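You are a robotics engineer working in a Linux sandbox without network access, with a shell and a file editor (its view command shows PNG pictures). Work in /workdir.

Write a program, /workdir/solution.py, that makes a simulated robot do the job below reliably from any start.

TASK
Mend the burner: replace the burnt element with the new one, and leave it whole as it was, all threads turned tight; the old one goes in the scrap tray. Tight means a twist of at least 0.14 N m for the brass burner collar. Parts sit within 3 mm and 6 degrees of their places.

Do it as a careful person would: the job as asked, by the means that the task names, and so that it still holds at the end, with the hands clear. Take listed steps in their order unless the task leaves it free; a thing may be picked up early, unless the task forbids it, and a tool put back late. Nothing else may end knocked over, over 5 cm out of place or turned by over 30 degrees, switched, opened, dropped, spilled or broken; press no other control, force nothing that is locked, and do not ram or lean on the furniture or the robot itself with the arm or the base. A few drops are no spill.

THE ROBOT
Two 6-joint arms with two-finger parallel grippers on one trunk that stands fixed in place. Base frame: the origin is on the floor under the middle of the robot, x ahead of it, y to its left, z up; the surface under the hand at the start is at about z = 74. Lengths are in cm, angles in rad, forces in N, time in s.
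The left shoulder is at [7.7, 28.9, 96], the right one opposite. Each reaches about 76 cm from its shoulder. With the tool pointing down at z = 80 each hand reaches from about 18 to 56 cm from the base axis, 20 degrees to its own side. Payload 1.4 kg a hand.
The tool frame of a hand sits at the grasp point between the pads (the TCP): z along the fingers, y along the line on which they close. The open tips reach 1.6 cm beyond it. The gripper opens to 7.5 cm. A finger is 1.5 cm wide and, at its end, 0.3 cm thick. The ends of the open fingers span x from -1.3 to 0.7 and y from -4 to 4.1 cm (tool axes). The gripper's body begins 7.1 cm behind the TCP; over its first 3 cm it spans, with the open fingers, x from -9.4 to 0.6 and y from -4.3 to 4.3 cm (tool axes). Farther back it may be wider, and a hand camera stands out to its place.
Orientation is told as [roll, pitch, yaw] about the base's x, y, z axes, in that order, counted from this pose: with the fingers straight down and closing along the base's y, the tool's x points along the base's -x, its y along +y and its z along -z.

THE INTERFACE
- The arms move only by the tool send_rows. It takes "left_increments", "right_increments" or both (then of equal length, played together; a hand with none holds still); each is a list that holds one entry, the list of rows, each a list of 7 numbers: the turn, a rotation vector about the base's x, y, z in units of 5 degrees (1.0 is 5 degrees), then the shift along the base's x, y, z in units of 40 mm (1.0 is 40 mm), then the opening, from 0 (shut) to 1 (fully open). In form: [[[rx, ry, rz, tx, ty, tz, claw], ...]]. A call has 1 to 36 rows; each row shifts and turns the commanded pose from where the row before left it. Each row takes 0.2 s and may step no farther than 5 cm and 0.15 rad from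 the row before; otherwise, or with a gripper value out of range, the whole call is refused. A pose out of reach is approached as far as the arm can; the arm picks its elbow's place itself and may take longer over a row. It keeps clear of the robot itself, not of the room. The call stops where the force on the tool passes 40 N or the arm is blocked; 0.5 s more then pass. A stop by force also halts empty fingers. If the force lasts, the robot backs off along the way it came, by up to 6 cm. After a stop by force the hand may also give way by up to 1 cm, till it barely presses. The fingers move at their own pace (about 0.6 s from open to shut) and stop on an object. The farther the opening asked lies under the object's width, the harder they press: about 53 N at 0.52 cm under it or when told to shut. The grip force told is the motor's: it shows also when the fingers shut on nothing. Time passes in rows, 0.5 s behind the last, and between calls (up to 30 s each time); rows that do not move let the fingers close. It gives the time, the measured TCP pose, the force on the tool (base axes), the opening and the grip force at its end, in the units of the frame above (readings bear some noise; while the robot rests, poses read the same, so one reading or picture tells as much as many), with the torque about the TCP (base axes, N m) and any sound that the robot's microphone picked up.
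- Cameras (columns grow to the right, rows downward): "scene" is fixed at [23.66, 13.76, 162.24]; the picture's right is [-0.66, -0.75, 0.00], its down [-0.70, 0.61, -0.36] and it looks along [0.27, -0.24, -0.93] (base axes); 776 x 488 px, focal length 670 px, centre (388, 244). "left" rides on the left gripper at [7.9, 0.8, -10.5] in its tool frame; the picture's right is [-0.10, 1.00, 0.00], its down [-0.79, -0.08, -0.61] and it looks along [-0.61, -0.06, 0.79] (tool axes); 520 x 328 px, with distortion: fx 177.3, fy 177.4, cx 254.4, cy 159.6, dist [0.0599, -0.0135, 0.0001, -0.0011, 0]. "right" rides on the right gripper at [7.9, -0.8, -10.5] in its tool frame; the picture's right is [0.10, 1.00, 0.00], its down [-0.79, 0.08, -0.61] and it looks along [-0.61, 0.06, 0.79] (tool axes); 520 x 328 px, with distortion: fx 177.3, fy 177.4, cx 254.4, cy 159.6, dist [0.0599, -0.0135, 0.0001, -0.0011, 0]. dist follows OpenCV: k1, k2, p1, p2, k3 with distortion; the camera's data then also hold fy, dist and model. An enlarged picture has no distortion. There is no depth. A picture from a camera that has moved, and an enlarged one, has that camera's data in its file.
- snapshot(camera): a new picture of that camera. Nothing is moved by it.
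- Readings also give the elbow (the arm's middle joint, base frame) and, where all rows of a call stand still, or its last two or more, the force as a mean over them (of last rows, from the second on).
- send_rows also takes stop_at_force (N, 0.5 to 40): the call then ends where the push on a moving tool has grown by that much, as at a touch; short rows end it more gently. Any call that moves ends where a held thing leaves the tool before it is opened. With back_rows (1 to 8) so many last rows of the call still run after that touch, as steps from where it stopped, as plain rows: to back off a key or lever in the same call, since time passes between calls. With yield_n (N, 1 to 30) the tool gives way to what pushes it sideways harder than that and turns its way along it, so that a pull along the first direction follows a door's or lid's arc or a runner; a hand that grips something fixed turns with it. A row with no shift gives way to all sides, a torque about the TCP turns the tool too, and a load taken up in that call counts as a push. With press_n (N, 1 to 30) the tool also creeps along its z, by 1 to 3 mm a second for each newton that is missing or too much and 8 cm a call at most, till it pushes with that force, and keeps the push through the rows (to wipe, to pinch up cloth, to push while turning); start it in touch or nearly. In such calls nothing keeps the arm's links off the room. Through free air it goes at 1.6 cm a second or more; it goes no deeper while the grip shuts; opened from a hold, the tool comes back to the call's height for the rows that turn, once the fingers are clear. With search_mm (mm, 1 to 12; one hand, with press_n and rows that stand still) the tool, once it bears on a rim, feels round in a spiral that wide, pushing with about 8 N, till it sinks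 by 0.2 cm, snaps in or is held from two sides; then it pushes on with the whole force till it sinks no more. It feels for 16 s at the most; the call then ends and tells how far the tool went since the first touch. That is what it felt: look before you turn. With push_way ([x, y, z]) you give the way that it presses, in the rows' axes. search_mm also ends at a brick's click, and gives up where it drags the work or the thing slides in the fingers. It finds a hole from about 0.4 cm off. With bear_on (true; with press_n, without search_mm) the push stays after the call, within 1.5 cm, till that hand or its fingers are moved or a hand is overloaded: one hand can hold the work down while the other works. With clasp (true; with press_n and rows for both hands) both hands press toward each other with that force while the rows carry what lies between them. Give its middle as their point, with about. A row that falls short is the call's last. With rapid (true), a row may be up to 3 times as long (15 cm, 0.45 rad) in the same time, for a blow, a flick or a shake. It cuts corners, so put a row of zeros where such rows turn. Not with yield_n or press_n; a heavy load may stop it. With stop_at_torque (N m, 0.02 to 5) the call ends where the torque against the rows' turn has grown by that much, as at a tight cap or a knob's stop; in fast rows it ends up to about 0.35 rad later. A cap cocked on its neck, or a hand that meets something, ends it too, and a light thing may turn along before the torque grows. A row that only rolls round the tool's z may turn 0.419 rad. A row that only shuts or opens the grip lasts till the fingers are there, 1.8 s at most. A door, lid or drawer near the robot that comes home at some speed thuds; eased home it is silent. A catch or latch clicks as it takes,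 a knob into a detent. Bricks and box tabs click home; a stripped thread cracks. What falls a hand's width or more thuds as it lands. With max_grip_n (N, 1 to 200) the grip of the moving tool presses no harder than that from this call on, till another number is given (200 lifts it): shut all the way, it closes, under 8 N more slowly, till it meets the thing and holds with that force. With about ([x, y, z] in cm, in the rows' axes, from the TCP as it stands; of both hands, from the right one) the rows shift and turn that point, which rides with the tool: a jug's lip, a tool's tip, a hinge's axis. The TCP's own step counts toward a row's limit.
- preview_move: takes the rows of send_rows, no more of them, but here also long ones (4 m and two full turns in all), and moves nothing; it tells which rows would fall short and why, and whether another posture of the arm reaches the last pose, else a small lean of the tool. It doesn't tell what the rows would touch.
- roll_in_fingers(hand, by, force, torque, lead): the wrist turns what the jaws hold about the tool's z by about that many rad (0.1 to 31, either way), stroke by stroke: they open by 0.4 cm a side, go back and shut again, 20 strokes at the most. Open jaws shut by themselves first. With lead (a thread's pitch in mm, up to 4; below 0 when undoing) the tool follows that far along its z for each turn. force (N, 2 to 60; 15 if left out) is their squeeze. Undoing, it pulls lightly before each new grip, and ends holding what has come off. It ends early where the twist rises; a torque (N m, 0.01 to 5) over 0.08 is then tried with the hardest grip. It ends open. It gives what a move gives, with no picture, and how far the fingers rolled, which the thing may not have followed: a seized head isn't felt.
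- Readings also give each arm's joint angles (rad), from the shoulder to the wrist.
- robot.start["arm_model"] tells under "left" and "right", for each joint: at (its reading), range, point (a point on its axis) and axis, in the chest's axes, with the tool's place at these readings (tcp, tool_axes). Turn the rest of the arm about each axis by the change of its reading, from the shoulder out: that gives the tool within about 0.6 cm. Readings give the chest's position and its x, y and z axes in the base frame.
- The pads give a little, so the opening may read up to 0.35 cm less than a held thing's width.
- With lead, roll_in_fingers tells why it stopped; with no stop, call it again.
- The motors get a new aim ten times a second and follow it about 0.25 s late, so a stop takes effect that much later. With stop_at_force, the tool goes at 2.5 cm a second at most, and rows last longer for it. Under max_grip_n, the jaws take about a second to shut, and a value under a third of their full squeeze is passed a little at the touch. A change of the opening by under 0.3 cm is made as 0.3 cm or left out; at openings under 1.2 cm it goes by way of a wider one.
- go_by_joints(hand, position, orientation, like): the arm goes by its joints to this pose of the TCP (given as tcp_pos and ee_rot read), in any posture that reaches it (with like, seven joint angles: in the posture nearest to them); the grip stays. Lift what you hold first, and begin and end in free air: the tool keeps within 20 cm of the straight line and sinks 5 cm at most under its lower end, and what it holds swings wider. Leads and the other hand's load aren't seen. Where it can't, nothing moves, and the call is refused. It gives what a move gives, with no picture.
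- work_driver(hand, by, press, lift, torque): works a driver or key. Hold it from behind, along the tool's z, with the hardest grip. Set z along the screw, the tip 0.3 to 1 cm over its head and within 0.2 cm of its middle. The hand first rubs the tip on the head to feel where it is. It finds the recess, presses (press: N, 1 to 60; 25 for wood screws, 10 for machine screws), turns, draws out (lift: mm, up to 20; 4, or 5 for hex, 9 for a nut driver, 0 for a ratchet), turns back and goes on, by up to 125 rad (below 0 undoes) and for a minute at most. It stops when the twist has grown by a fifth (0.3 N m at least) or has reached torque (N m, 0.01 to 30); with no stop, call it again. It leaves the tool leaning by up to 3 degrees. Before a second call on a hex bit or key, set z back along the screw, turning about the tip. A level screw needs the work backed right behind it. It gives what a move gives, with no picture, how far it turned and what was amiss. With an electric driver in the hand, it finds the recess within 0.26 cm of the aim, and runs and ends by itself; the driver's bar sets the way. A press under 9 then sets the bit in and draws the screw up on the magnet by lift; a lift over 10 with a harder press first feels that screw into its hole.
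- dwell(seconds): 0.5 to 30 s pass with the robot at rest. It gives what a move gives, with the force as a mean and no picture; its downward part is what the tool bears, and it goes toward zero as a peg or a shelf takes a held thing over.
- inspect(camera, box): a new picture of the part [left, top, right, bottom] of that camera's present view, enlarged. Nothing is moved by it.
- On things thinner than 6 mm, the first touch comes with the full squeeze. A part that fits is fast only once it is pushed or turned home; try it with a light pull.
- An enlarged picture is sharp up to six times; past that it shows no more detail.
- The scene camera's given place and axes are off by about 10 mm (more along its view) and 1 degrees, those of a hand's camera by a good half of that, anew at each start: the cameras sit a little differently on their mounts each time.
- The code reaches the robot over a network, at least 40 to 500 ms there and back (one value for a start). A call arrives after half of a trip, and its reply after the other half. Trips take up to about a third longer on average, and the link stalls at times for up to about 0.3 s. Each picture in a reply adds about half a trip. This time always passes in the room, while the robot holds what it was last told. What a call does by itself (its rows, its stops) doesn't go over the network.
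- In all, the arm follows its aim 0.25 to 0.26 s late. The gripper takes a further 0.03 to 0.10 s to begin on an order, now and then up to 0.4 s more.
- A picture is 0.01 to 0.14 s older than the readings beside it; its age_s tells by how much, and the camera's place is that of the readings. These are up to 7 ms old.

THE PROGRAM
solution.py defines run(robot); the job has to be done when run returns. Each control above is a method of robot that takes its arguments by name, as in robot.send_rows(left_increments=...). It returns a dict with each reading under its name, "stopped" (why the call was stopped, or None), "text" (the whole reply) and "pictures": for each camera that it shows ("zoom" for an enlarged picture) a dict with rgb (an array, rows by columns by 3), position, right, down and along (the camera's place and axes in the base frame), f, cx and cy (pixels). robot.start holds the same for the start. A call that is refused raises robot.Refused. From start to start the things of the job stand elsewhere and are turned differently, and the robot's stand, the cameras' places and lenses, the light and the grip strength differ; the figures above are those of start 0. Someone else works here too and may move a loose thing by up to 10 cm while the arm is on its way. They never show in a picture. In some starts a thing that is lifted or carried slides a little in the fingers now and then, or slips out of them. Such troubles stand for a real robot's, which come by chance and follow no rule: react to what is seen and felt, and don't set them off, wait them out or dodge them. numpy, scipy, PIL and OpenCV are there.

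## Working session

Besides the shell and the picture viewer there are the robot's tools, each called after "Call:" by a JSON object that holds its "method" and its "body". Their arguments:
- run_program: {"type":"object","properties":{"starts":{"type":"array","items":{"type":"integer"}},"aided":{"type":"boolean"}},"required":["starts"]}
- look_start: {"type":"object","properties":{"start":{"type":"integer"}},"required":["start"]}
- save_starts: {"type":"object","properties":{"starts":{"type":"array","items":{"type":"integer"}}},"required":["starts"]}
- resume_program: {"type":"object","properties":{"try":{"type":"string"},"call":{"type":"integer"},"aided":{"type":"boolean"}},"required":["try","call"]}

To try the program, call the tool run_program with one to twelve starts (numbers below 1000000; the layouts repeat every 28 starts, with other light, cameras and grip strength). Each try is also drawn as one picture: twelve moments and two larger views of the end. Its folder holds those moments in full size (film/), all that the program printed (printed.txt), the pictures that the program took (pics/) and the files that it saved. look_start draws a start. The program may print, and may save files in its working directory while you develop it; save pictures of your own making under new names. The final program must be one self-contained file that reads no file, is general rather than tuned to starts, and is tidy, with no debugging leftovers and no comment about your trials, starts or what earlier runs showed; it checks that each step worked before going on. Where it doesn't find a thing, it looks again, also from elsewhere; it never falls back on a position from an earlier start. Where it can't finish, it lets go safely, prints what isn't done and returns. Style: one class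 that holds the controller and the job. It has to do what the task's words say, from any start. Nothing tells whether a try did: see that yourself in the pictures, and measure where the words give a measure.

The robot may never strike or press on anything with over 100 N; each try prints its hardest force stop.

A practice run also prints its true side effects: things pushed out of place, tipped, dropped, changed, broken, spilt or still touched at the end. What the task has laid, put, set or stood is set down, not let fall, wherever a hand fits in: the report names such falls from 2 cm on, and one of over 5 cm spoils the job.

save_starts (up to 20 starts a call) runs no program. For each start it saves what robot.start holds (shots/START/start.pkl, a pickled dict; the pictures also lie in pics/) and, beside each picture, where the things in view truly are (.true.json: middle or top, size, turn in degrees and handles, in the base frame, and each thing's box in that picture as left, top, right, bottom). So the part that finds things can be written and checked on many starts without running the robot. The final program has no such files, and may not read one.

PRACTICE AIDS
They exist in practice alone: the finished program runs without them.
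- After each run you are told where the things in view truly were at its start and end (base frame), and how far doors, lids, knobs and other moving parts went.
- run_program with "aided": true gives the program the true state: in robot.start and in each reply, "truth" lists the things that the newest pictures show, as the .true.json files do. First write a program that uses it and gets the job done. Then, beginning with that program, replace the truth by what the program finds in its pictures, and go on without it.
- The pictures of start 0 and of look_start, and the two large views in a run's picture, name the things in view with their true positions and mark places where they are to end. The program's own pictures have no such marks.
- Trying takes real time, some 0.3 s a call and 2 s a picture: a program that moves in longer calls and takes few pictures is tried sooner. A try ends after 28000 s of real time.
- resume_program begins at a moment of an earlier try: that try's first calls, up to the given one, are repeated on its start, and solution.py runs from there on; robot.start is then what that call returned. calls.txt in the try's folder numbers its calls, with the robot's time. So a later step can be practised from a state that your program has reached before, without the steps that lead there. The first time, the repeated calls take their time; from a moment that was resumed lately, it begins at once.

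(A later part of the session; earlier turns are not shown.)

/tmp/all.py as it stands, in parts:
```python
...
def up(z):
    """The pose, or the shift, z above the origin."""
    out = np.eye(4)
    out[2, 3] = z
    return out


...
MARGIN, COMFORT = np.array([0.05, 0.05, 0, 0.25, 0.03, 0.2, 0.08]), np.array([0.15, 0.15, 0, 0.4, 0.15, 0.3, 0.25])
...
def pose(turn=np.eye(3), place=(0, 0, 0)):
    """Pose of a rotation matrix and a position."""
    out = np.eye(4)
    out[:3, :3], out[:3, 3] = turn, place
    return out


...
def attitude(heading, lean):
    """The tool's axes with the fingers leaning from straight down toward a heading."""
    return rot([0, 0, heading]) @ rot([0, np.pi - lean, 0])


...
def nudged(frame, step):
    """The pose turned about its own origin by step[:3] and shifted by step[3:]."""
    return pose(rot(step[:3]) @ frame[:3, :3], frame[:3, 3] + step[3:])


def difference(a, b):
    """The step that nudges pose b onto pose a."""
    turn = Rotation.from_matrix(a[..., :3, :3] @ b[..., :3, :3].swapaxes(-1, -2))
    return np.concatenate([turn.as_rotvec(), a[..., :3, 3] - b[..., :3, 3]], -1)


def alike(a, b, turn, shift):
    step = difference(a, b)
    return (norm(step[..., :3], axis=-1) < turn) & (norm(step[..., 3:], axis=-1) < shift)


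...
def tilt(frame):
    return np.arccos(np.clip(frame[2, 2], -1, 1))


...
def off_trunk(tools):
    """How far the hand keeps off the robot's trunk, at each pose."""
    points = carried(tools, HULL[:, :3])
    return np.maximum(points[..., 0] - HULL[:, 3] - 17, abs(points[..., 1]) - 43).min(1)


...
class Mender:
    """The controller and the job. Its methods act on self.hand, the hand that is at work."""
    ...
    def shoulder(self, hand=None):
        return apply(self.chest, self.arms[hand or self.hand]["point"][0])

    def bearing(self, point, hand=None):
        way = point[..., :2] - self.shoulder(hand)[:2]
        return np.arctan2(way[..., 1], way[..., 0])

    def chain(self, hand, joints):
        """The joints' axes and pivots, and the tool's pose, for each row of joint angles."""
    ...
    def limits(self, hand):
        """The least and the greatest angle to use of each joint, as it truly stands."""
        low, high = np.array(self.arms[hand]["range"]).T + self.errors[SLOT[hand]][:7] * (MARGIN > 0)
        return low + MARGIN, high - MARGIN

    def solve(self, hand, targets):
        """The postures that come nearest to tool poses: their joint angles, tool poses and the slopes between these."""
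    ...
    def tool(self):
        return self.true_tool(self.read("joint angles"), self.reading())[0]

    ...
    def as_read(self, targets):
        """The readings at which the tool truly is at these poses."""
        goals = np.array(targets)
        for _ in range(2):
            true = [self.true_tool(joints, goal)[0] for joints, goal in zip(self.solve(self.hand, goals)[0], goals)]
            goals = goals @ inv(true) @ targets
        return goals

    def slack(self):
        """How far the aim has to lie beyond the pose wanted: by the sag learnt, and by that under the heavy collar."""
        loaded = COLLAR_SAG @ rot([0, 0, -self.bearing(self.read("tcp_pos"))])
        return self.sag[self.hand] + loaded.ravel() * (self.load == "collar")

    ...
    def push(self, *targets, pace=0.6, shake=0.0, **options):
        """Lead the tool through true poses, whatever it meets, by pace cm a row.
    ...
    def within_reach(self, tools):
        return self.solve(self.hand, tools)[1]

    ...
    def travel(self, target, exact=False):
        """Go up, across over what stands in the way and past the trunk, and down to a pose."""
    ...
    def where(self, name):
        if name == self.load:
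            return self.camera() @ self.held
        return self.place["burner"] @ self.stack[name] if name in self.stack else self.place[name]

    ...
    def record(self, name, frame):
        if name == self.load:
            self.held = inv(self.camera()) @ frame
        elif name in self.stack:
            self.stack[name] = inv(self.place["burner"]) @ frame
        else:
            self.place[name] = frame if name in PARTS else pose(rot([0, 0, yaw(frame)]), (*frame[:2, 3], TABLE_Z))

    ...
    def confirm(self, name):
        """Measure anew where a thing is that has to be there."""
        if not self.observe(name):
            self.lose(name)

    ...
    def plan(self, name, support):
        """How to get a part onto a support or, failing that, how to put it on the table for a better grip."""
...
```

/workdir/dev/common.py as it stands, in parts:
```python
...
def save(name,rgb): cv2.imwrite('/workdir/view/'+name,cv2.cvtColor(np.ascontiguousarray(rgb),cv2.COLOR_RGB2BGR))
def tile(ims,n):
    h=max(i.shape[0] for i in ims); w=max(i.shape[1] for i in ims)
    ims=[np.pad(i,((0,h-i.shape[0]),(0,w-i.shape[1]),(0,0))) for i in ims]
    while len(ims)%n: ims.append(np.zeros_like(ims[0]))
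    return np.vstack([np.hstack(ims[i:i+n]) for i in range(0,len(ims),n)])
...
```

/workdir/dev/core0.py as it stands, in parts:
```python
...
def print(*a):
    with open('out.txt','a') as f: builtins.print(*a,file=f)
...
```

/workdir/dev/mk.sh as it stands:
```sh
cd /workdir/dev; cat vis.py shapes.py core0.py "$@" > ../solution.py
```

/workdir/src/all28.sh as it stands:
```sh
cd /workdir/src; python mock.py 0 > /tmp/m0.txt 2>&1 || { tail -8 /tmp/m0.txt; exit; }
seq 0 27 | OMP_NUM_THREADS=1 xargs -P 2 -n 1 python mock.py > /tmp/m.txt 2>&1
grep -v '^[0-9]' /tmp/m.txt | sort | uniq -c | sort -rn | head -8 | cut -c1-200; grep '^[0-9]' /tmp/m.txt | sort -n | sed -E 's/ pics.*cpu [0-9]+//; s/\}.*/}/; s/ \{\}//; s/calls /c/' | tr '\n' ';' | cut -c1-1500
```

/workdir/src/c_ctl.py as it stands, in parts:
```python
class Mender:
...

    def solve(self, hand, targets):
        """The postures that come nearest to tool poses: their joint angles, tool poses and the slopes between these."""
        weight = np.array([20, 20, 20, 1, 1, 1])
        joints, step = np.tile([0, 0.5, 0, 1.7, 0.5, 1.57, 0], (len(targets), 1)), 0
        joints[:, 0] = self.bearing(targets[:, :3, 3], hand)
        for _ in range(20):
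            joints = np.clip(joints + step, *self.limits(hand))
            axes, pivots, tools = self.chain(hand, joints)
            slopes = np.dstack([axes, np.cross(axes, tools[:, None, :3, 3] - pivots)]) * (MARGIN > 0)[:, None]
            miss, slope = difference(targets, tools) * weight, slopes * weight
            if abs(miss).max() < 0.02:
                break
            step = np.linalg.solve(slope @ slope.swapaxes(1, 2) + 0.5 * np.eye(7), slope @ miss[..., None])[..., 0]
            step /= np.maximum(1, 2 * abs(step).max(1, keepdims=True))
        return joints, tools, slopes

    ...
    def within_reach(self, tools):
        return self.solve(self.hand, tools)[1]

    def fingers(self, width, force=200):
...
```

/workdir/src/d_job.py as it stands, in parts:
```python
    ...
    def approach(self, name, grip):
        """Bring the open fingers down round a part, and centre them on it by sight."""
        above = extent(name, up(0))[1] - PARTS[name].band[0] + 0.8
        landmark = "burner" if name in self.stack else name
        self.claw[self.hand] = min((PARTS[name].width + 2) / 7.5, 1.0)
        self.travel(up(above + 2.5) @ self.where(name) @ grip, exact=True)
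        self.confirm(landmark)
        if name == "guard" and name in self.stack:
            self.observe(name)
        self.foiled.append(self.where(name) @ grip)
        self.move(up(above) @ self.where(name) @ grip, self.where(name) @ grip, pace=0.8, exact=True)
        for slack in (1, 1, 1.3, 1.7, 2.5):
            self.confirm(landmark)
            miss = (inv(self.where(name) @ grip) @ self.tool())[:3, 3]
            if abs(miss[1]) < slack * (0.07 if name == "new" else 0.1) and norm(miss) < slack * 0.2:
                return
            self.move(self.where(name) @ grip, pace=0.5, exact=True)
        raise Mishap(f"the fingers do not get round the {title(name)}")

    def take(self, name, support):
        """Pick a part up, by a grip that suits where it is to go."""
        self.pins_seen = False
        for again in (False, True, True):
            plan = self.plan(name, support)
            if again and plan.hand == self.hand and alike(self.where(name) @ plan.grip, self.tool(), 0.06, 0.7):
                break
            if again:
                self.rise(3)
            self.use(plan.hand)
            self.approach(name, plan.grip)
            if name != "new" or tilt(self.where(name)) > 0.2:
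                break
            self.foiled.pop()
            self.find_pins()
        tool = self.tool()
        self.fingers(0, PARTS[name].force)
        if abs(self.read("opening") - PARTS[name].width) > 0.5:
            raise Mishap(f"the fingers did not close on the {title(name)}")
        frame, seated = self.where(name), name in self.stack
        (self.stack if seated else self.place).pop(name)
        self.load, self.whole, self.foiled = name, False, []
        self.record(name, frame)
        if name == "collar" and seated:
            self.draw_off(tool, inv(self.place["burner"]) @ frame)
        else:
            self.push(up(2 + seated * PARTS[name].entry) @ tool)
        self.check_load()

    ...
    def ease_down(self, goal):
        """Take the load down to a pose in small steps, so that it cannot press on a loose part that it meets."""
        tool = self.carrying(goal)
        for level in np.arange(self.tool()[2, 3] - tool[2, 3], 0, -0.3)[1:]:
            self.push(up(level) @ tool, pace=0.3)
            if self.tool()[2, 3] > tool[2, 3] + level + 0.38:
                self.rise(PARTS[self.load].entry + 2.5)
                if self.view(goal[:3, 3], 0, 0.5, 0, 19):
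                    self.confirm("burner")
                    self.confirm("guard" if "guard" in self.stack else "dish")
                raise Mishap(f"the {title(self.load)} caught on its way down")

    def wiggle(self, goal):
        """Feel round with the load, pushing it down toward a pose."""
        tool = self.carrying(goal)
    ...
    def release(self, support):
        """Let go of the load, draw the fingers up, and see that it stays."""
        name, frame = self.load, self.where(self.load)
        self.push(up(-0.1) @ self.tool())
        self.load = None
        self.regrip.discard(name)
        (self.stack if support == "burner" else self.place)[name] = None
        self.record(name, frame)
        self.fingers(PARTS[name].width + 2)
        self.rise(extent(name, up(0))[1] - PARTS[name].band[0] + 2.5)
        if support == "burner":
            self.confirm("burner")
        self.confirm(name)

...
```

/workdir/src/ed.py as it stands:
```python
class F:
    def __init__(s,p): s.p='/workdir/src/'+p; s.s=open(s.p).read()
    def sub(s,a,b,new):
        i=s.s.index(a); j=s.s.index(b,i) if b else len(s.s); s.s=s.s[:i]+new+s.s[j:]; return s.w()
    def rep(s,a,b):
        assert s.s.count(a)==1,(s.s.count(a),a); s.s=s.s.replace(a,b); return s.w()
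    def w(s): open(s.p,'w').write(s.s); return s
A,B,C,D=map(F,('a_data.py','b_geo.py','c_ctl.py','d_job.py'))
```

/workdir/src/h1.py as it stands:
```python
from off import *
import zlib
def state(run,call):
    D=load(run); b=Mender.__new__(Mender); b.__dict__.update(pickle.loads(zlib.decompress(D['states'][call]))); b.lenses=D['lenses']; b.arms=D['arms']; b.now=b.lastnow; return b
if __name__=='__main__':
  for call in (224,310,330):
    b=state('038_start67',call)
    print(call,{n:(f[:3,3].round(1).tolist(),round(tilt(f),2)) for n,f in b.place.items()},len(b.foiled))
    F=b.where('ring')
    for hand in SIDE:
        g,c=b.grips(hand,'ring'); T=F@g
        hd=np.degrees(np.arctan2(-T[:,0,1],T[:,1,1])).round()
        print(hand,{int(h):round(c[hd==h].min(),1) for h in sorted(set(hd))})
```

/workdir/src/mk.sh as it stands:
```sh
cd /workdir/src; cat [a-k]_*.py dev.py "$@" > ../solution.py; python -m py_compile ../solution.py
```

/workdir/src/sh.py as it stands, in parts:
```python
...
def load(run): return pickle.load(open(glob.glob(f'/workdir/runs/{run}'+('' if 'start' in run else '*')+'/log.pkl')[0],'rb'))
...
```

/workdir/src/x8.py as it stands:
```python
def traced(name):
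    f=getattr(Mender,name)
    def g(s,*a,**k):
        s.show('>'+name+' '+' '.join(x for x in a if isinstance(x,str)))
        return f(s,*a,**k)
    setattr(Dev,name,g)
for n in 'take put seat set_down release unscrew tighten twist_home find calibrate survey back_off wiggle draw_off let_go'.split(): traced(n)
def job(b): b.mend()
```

```bash
cd /workdir/src && grep -l 'out of reach' /workdir/runs/0[23]*/out.txt /workdir/runs/04*/out.txt /workdir/runs/032*/printed.txt 2>/dev/null | tr '\n' ' '; cat > e1.py <<'E'
from ed import *
C.rep('''    def solve(self, hand, targets):
        """The postures that come nearest to tool poses: their joint angles, tool poses and the slopes between these."""
        weight = np.array([20, 20, 20, 1, 1, 1])
''','''    def solve(self, hand, targets, cm_per_rad=20):
        """The postures that come nearest to tool poses: their joint angles, tool poses and the slopes between these."""
        weight = np.repeat([cm_per_rad, 1], 3)
''')
C.rep('''        return self.solve(self.hand, tools)[1]
''','''        """The tool poses themselves or, where the arm cannot take them, leaning as much as it needs."""
        return self.solve(self.hand, tools, cm_per_rad=4)[1]
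''')
D.rep('''        for slack in (1, 1, 1.3, 1.7, 2.5):''','''        for slack in (1, 1, 1.3, 1.7, 3):''')
D.rep('''        self.record(name, frame)
        if name == "collar" and seated:
''','''        self.record(name, frame)
        if tilt(frame) > 1:
            self.regrip.add(name)  # which of its ends is the top shows only once it stands
        if name == "collar" and seated:
''')
D.rep('''        name, frame = self.load, self.where(self.load)
        self.push(up(-0.1) @ self.tool())
''','''        name, frame, doubtful = self.load, self.where(self.load), self.load in self.regrip
        self.push(up(-0.1) @ self.tool())
''')
D.rep('''            self.confirm("burner")
        self.confirm(name)

    def put''','''            self.confirm("burner")
        elif doubtful:
            return self.lost.append(name)
        self.confirm(name)

    def put''')
E
python e1.py; cat > h3.py <<'E'
from h1 import *
b=state('041_start79',481); p=b.plan('dish','burner'); print(p.support,tilt(p.goal))
T=up(4)@b.where('dish')@p.grip
def mv(*t,**k):
    t=np.array(t); J,R,_=b.solve('right',np.array([nudged(g,b.slack()) for g in b.as_read(t)]))
    for x,j in zip(t,J): print(x[:3,3].round(1),x[:3,2].round(2),j.round(2))
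    raise SystemExit
b.move=mv; b.travel(T)
E
python h3.py
```

```text
/workdir/runs/024_start14/out.txt /workdir/runs/024_start8/out.txt /workdir/runs/025_start18/out.txt /workdir/runs/025_start20/out.txt /workdir/runs/029_start8/out.txt /workdir/runs/030_start25/out.txt /workdir/runs/035_start62/out.txt /workdir/runs/040_start80/out.txt /workdir/runs/041_start79/out.txt table 1.5707963267948968
[ 51.  -34.5  81.8] [-0.14 -0.66 -0.74] [ 0.18  1.24  0.    0.89  1.38  2.26 -1.09]
[ 51.  -34.5  81.8] [-0.14 -0.66 -0.74] [ 0.18  1.24  0.    0.89  1.38  2.26 -1.09]
[ 50.7 -35.   74.3] [-0.18  0.03 -0.98] [-0.14  1.46  0.    0.46  1.41  1.58 -0.01]
[ 51.3 -35.6  80. ] [ 0.03  0.68 -0.73] [-0.45  1.28  0.    0.88  1.33  0.91  1.07]
```

```bash
cd /workdir/src && cat > e1.py <<'E'
from ed import *
C.rep('''        weight = np.repeat([cm_per_rad, 1], 3)
''','''        weight, (low, high) = np.repeat([cm_per_rad, 1], 3), self.limits(hand)
''')
C.rep('''            joints = np.clip(joints + step, *self.limits(hand))
''','''            joints = np.clip(joints + step, low, high)
''')
C.rep('''            step = np.linalg.solve(slope @ slope.swapaxes(1, 2) + 0.5 * np.eye(7), slope @ miss[..., None])[..., 0]
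''','''            pull = np.einsum("njk,nk->nj", slope, miss)
            slope[np.where(pull > 0, joints >= high, joints <= low)] = 0  # joints at their ends stay there
            step = np.linalg.solve(slope @ slope.swapaxes(1, 2) + 0.5 * np.eye(7), slope @ miss[..., None])[..., 0]
''')
E
cat > h4.py <<'E'
from h1 import *
b=state('041_start79',481); g=np.random.default_rng(0); N=3000
T=np.array([pose(attitude(g.uniform(-1.6,1.6),g.uniform(-.8,1.1)),(g.uniform(20,68),g.uniform(-50,15),g.uniform(76,100))) for _ in range(N)])
t=time.time(); J,R,_=b.solve('right',T); ok=alike(R,T,.005,.1); print(ok.sum(),time.time()-t)
R=b.within_reach(T); d=difference(R,T); bad=~ok&(norm(T[:,:3,3]-b.shoulder(),axis=1)<62)
print(bad.sum(),np.percentile(norm(d[bad,3:],axis=1),[50,90,99,100]),np.percentile(norm(d[bad,:3],axis=1),[50,90,99,100]),np.percentile(norm(d[ok],axis=1),[50,90,99,100]))
np.save(sys.argv[1],ok)
E
python h4.py /tmp/a.npy; python e1.py; python h4.py /tmp/b.npy; python -c "
import numpy as np; a=np.load('/tmp/a.npy'); b=np.load('/tmp/b.npy'); print((a&~b).sum(),(b&~a).sum())"; python h3.py
```

```text
1543 0.6309685707092285
1190 [ 5.0220076  11.66745931 18.54617847 24.58747305] [0.22294219 0.62387709 0.90586345 1.1689718 ] [0.         0.         0.00027992 0.02548964]
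1553 0.5984025001525879
1181 [ 1.02270006  8.12345552 15.72105311 17.54783241] [0.24357402 0.59404393 0.8856445  1.14887652] [0.         0.         0.00135813 0.00831123]
0 10
table 1.5707963267948968
[ 51.  -34.5  81.8] [-0.14 -0.66 -0.74] [ 0.18  1.24  0.    0.89  1.38  2.26 -1.09]
[ 51.  -34.5  81.8] [-0.14 -0.66 -0.74] [ 0.18  1.24  0.    0.89  1.38  2.26 -1.09]
[ 50.5 -35.   80.8] [-0.15  0.03 -0.99] [-0.14  1.27  0.    0.59  1.44  1.58 -0.01]
[ 51.3 -35.6  80. ] [ 0.03  0.68 -0.73] [-0.45  1.28  0.    0.88  1.33  0.91  1.07]
```

```bash
cd /workdir/src && cat >> h4.py <<'E'
J=b.solve('right',T,4)[0]; print(np.array(b.limits('right')).round(2))
for i in np.flatnonzero(bad&(norm(d[:,3:],axis=1)>4))[:10]: print(T[i,:3,3].round(0),T[i,:3,2].round(1),J[i].round(2),d[i].round(1))
m=bad&(off_trunk(T)>0); print(m.sum(),np.percentile(norm(d[m,3:],axis=1),[50,90,99,100]),np.percentile(d[m,5],[0,1,10]))
E
python h4.py /tmp/b.npy
```

```text
1553 0.5693917274475098
1181 [ 1.02270006  8.12345552 15.72105311 17.54783241] [0.24357402 0.59404393 0.8856445  1.14887652] [0.         0.         0.00135813 0.00831123]
[[-2.52 -1.49  0.    0.28 -1.5   0.22 -1.97]
 [ 2.98  2.01  0.    2.8   1.51  2.89  1.99]]
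[ 62. -46.  84.] [-0.2 -0.3 -0.9] [-0.12  1.46  0.    0.28  1.31  1.89 -1.23] [-0.  -0.2  0.2 -3.7  0.4 -5.1]
[ 65. -26.  79.] [-0.3 -0.2 -0.9] [ 0.15  1.6   0.    0.28  1.21  1.76 -0.57] [ 0.1 -0.4  0.2 -7.9 -1.2 -8.6]
[ 65. -47.  94.] [ 0.  0. -1.] [-0.26  1.29  0.    0.28  1.2   1.56 -0.42] [-0.1 -0.3  0.  -4.1  1.1 -8.1]
[43. 13. 95.] [ 0. -0. -1.] [0.79 1.21 0.   0.28 1.43 1.57 1.23] [ 0.2 -0.1 -0.1 -1.8 -1.8 -5. ]
[ 64. -14.  90.] [-0.  0. -1.] [0.19 1.32 0.   0.28 1.32 1.51 1.35] [ 0.1 -0.2 -0.1 -3.1 -0.6 -5.5]
[ 59. -18. 100.] [-0.4 -0.1 -0.9] [ 0.23  1.21  0.    0.28  1.51  1.59 -0.04] [  0.1  -0.6   0.   -4.3  -1.  -10.6]
[ 57. -13.  78.] [-0.2 -0.1 -1. ] [ 0.37  1.51  0.    0.28  1.35  1.64 -0.32] [ 0.1 -0.2  0.1 -3.8 -1.5 -4. ]
[ 43. -22.  86.] [-0.6  0.2 -0.8] [0.06 1.24 0.   0.62 1.51 1.31 0.35] [ 0.  -0.4 -0.   5.6  0.3 -4.4]
[ 63. -44.  93.] [ 0.1  0.  -1. ] [-0.23  1.25  0.    0.28  1.26  1.52 -0.44] [-0.1 -0.2  0.  -2.9  0.7 -5.5]
[ 37. -16.  86.] [-0.4 -0.4 -0.8] [ 0.51  1.11  0.    0.88  1.51  1.7  -0.18] [ 0.1 -0.2  0.   3.7  2.1 -3.6]
1091 [ 1.2813226   8.20964507 15.62345785 17.54783241] [-14.43508488 -12.79905384  -6.67031625]
```

```bash
cd /workdir/src && cat > h5.py <<'E'
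from h1 import *
b=state('041_start79',481); g=np.random.default_rng(0); N=3000
T=np.array([pose(attitude(g.uniform(-1.6,1.6),g.uniform(-.8,1.1)),(g.uniform(20,68),g.uniform(-50,15),g.uniform(76,100))) for _ in range(N)])
def mk(k,act,it=20):
  def solve(self, hand, targets, cm_per_rad=20):
        weight, (low, high) = np.repeat([cm_per_rad, 1], 3), self.limits(hand)
        joints, step = np.tile([0, 0.5, 0, 1.7, 0.5, 1.57, 0], (len(targets), 1)), 0
        joints[:, 0] = self.bearing(targets[:, :3, 3], hand)
        for _ in range(it):
            joints = np.clip(joints + step, low, high)
            axes, pivots, tools = self.chain(hand, joints)
            slopes = np.dstack([axes, np.cross(axes, tools[:, None, :3, 3] - pivots)]) * (MARGIN > 0)[:, None]
            miss, slope = difference(targets, tools) * weight, slopes * weight
            if abs(miss).max() < 0.02:
                break
            damping=(0.5+k*norm(miss,axis=1))[:,None,None]*np.eye(7)
            step = (slope @ miss[..., None])[..., 0]
            for _ in range(act):
                slope[np.where(step > 0, joints >= high, joints <= low)] = 0
                step = np.linalg.solve(slope @ slope.swapaxes(1, 2) + damping, slope @ miss[..., None])[..., 0]
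            step /= np.maximum(1, 2 * abs(step).max(1, keepdims=True))
        return joints, tools, slopes
  return solve
for k,act in ((0,1),(0,2),(3,1),(3,2),(10,1),(10,2),(20,2)):
    Mender.solve=mk(k,act)
    t=time.time(); J,R,_=b.solve('right',T); ok=alike(R,T,.005,.1); t=time.time()-t
    R=b.within_reach(T); d=difference(R,T); m=~ok&(norm(T[:,:3,3]-b.shoulder(),axis=1)<62)
    print(k,act,ok.sum(),'%.2f'%t,np.percentile(norm(d[m,3:],axis=1),[50,90,99,100]).round(1),np.percentile(norm(d[m,:3],axis=1),[50,90,99,100]).round(2),np.percentile(norm(d[ok],axis=1),[50,90,99,100]).round(3))
E
python h5.py
```

```text
0 1 1553 0.64 [ 1.   8.1 15.7 17.5] [0.24 0.59 0.89 1.15] [0.    0.    0.001 0.008]
0 2 1557 0.77 [0.2 0.4 0.7 0.9] [0.28 0.66 1.08 1.36] [0.    0.    0.002 0.009]
3 1 1557 0.65 [0.2 0.4 0.8 2.2] [0.28 0.66 1.08 1.36] [0.    0.    0.005 0.013]
3 2 1557 0.74 [0.2 0.4 0.7 0.9] [0.28 0.66 1.08 1.36] [0.    0.    0.005 0.013]
10 1 1557 0.66 [0.2 0.4 0.7 1.1] [0.29 0.68 1.09 1.37] [0.    0.    0.052 0.137]
10 2 1557 0.75 [0.2 0.4 0.7 0.9] [0.29 0.68 1.09 1.37] [0.    0.    0.052 0.137]
20 2 1557 0.76 [0.2 0.4 0.7 1. ] [0.36 0.76 1.15 1.42] [0.    0.081 0.227 0.344]
```

```bash
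cd /workdir/src && cat > e1.py <<'E'
from ed import *
C.sub('''            pull = np.einsum("njk,nk->nj", slope, miss)''','''            step /= np.maximum''','''            slope[np.where((slope * miss[:, None]).sum(2) > 0, joints >= high, joints <= low)] = 0  # joints at their ends
            damping = (0.5 + 3 * norm(miss, axis=1))[:, None, None] * np.eye(7)
            step = np.linalg.solve(slope @ slope.swapaxes(1, 2) + damping, slope @ miss[..., None])[..., 0]
''')
C.rep("# joints at their ends\n","# joints at an end\n")
E
python e1.py; python h4.py /tmp/b.npy | head -2; awk 'length>120{print FILENAME": "FNR}' [a-k]_*.py; sh all28.sh
```

```text
1557 0.6075847148895264
1178 [0.16236113 0.42842709 0.8109648  2.17466031] [0.27580709 0.66455514 1.07902084 1.36032479] [0.         0.00000009 0.00455166 0.01306434]
     28 The burner is mended.
0 t733 c239;1 t730 c239;2 t730 c239;3 t724 c239;4 t727 c239;5 t733 c239;6 t725 c239;7 t740 c239;8 t733 c239;9 t772 c246;10 t730 c239;11 t729 c239;12 t733 c239;13 t734 c239;14 t757 c239;15 t730 c239;16 t725 c236;17 t733 c239;18 t758 c244;19 t733 c239;20 t764 c246;21 t724 c239;22 t731 c239;23 t734 c239;24 t737 c237;25 t729 c239 {'spares': (-0.3, 3, 134)};26 t729 c239;27 t725 c239;
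```

```bash
cd /workdir/src && sh mk.sh x8.py && cat x8.py | tail -2 && rm -f /workdir/runs/02*/log.pkl /workdir/runs/01*/log.pkl
```

```text
for n in 'take put seat set_down release unscrew tighten twist_home find calibrate survey back_off wiggle draw_off let_go'.split(): traced(n)
def job(b): b.mend()
```

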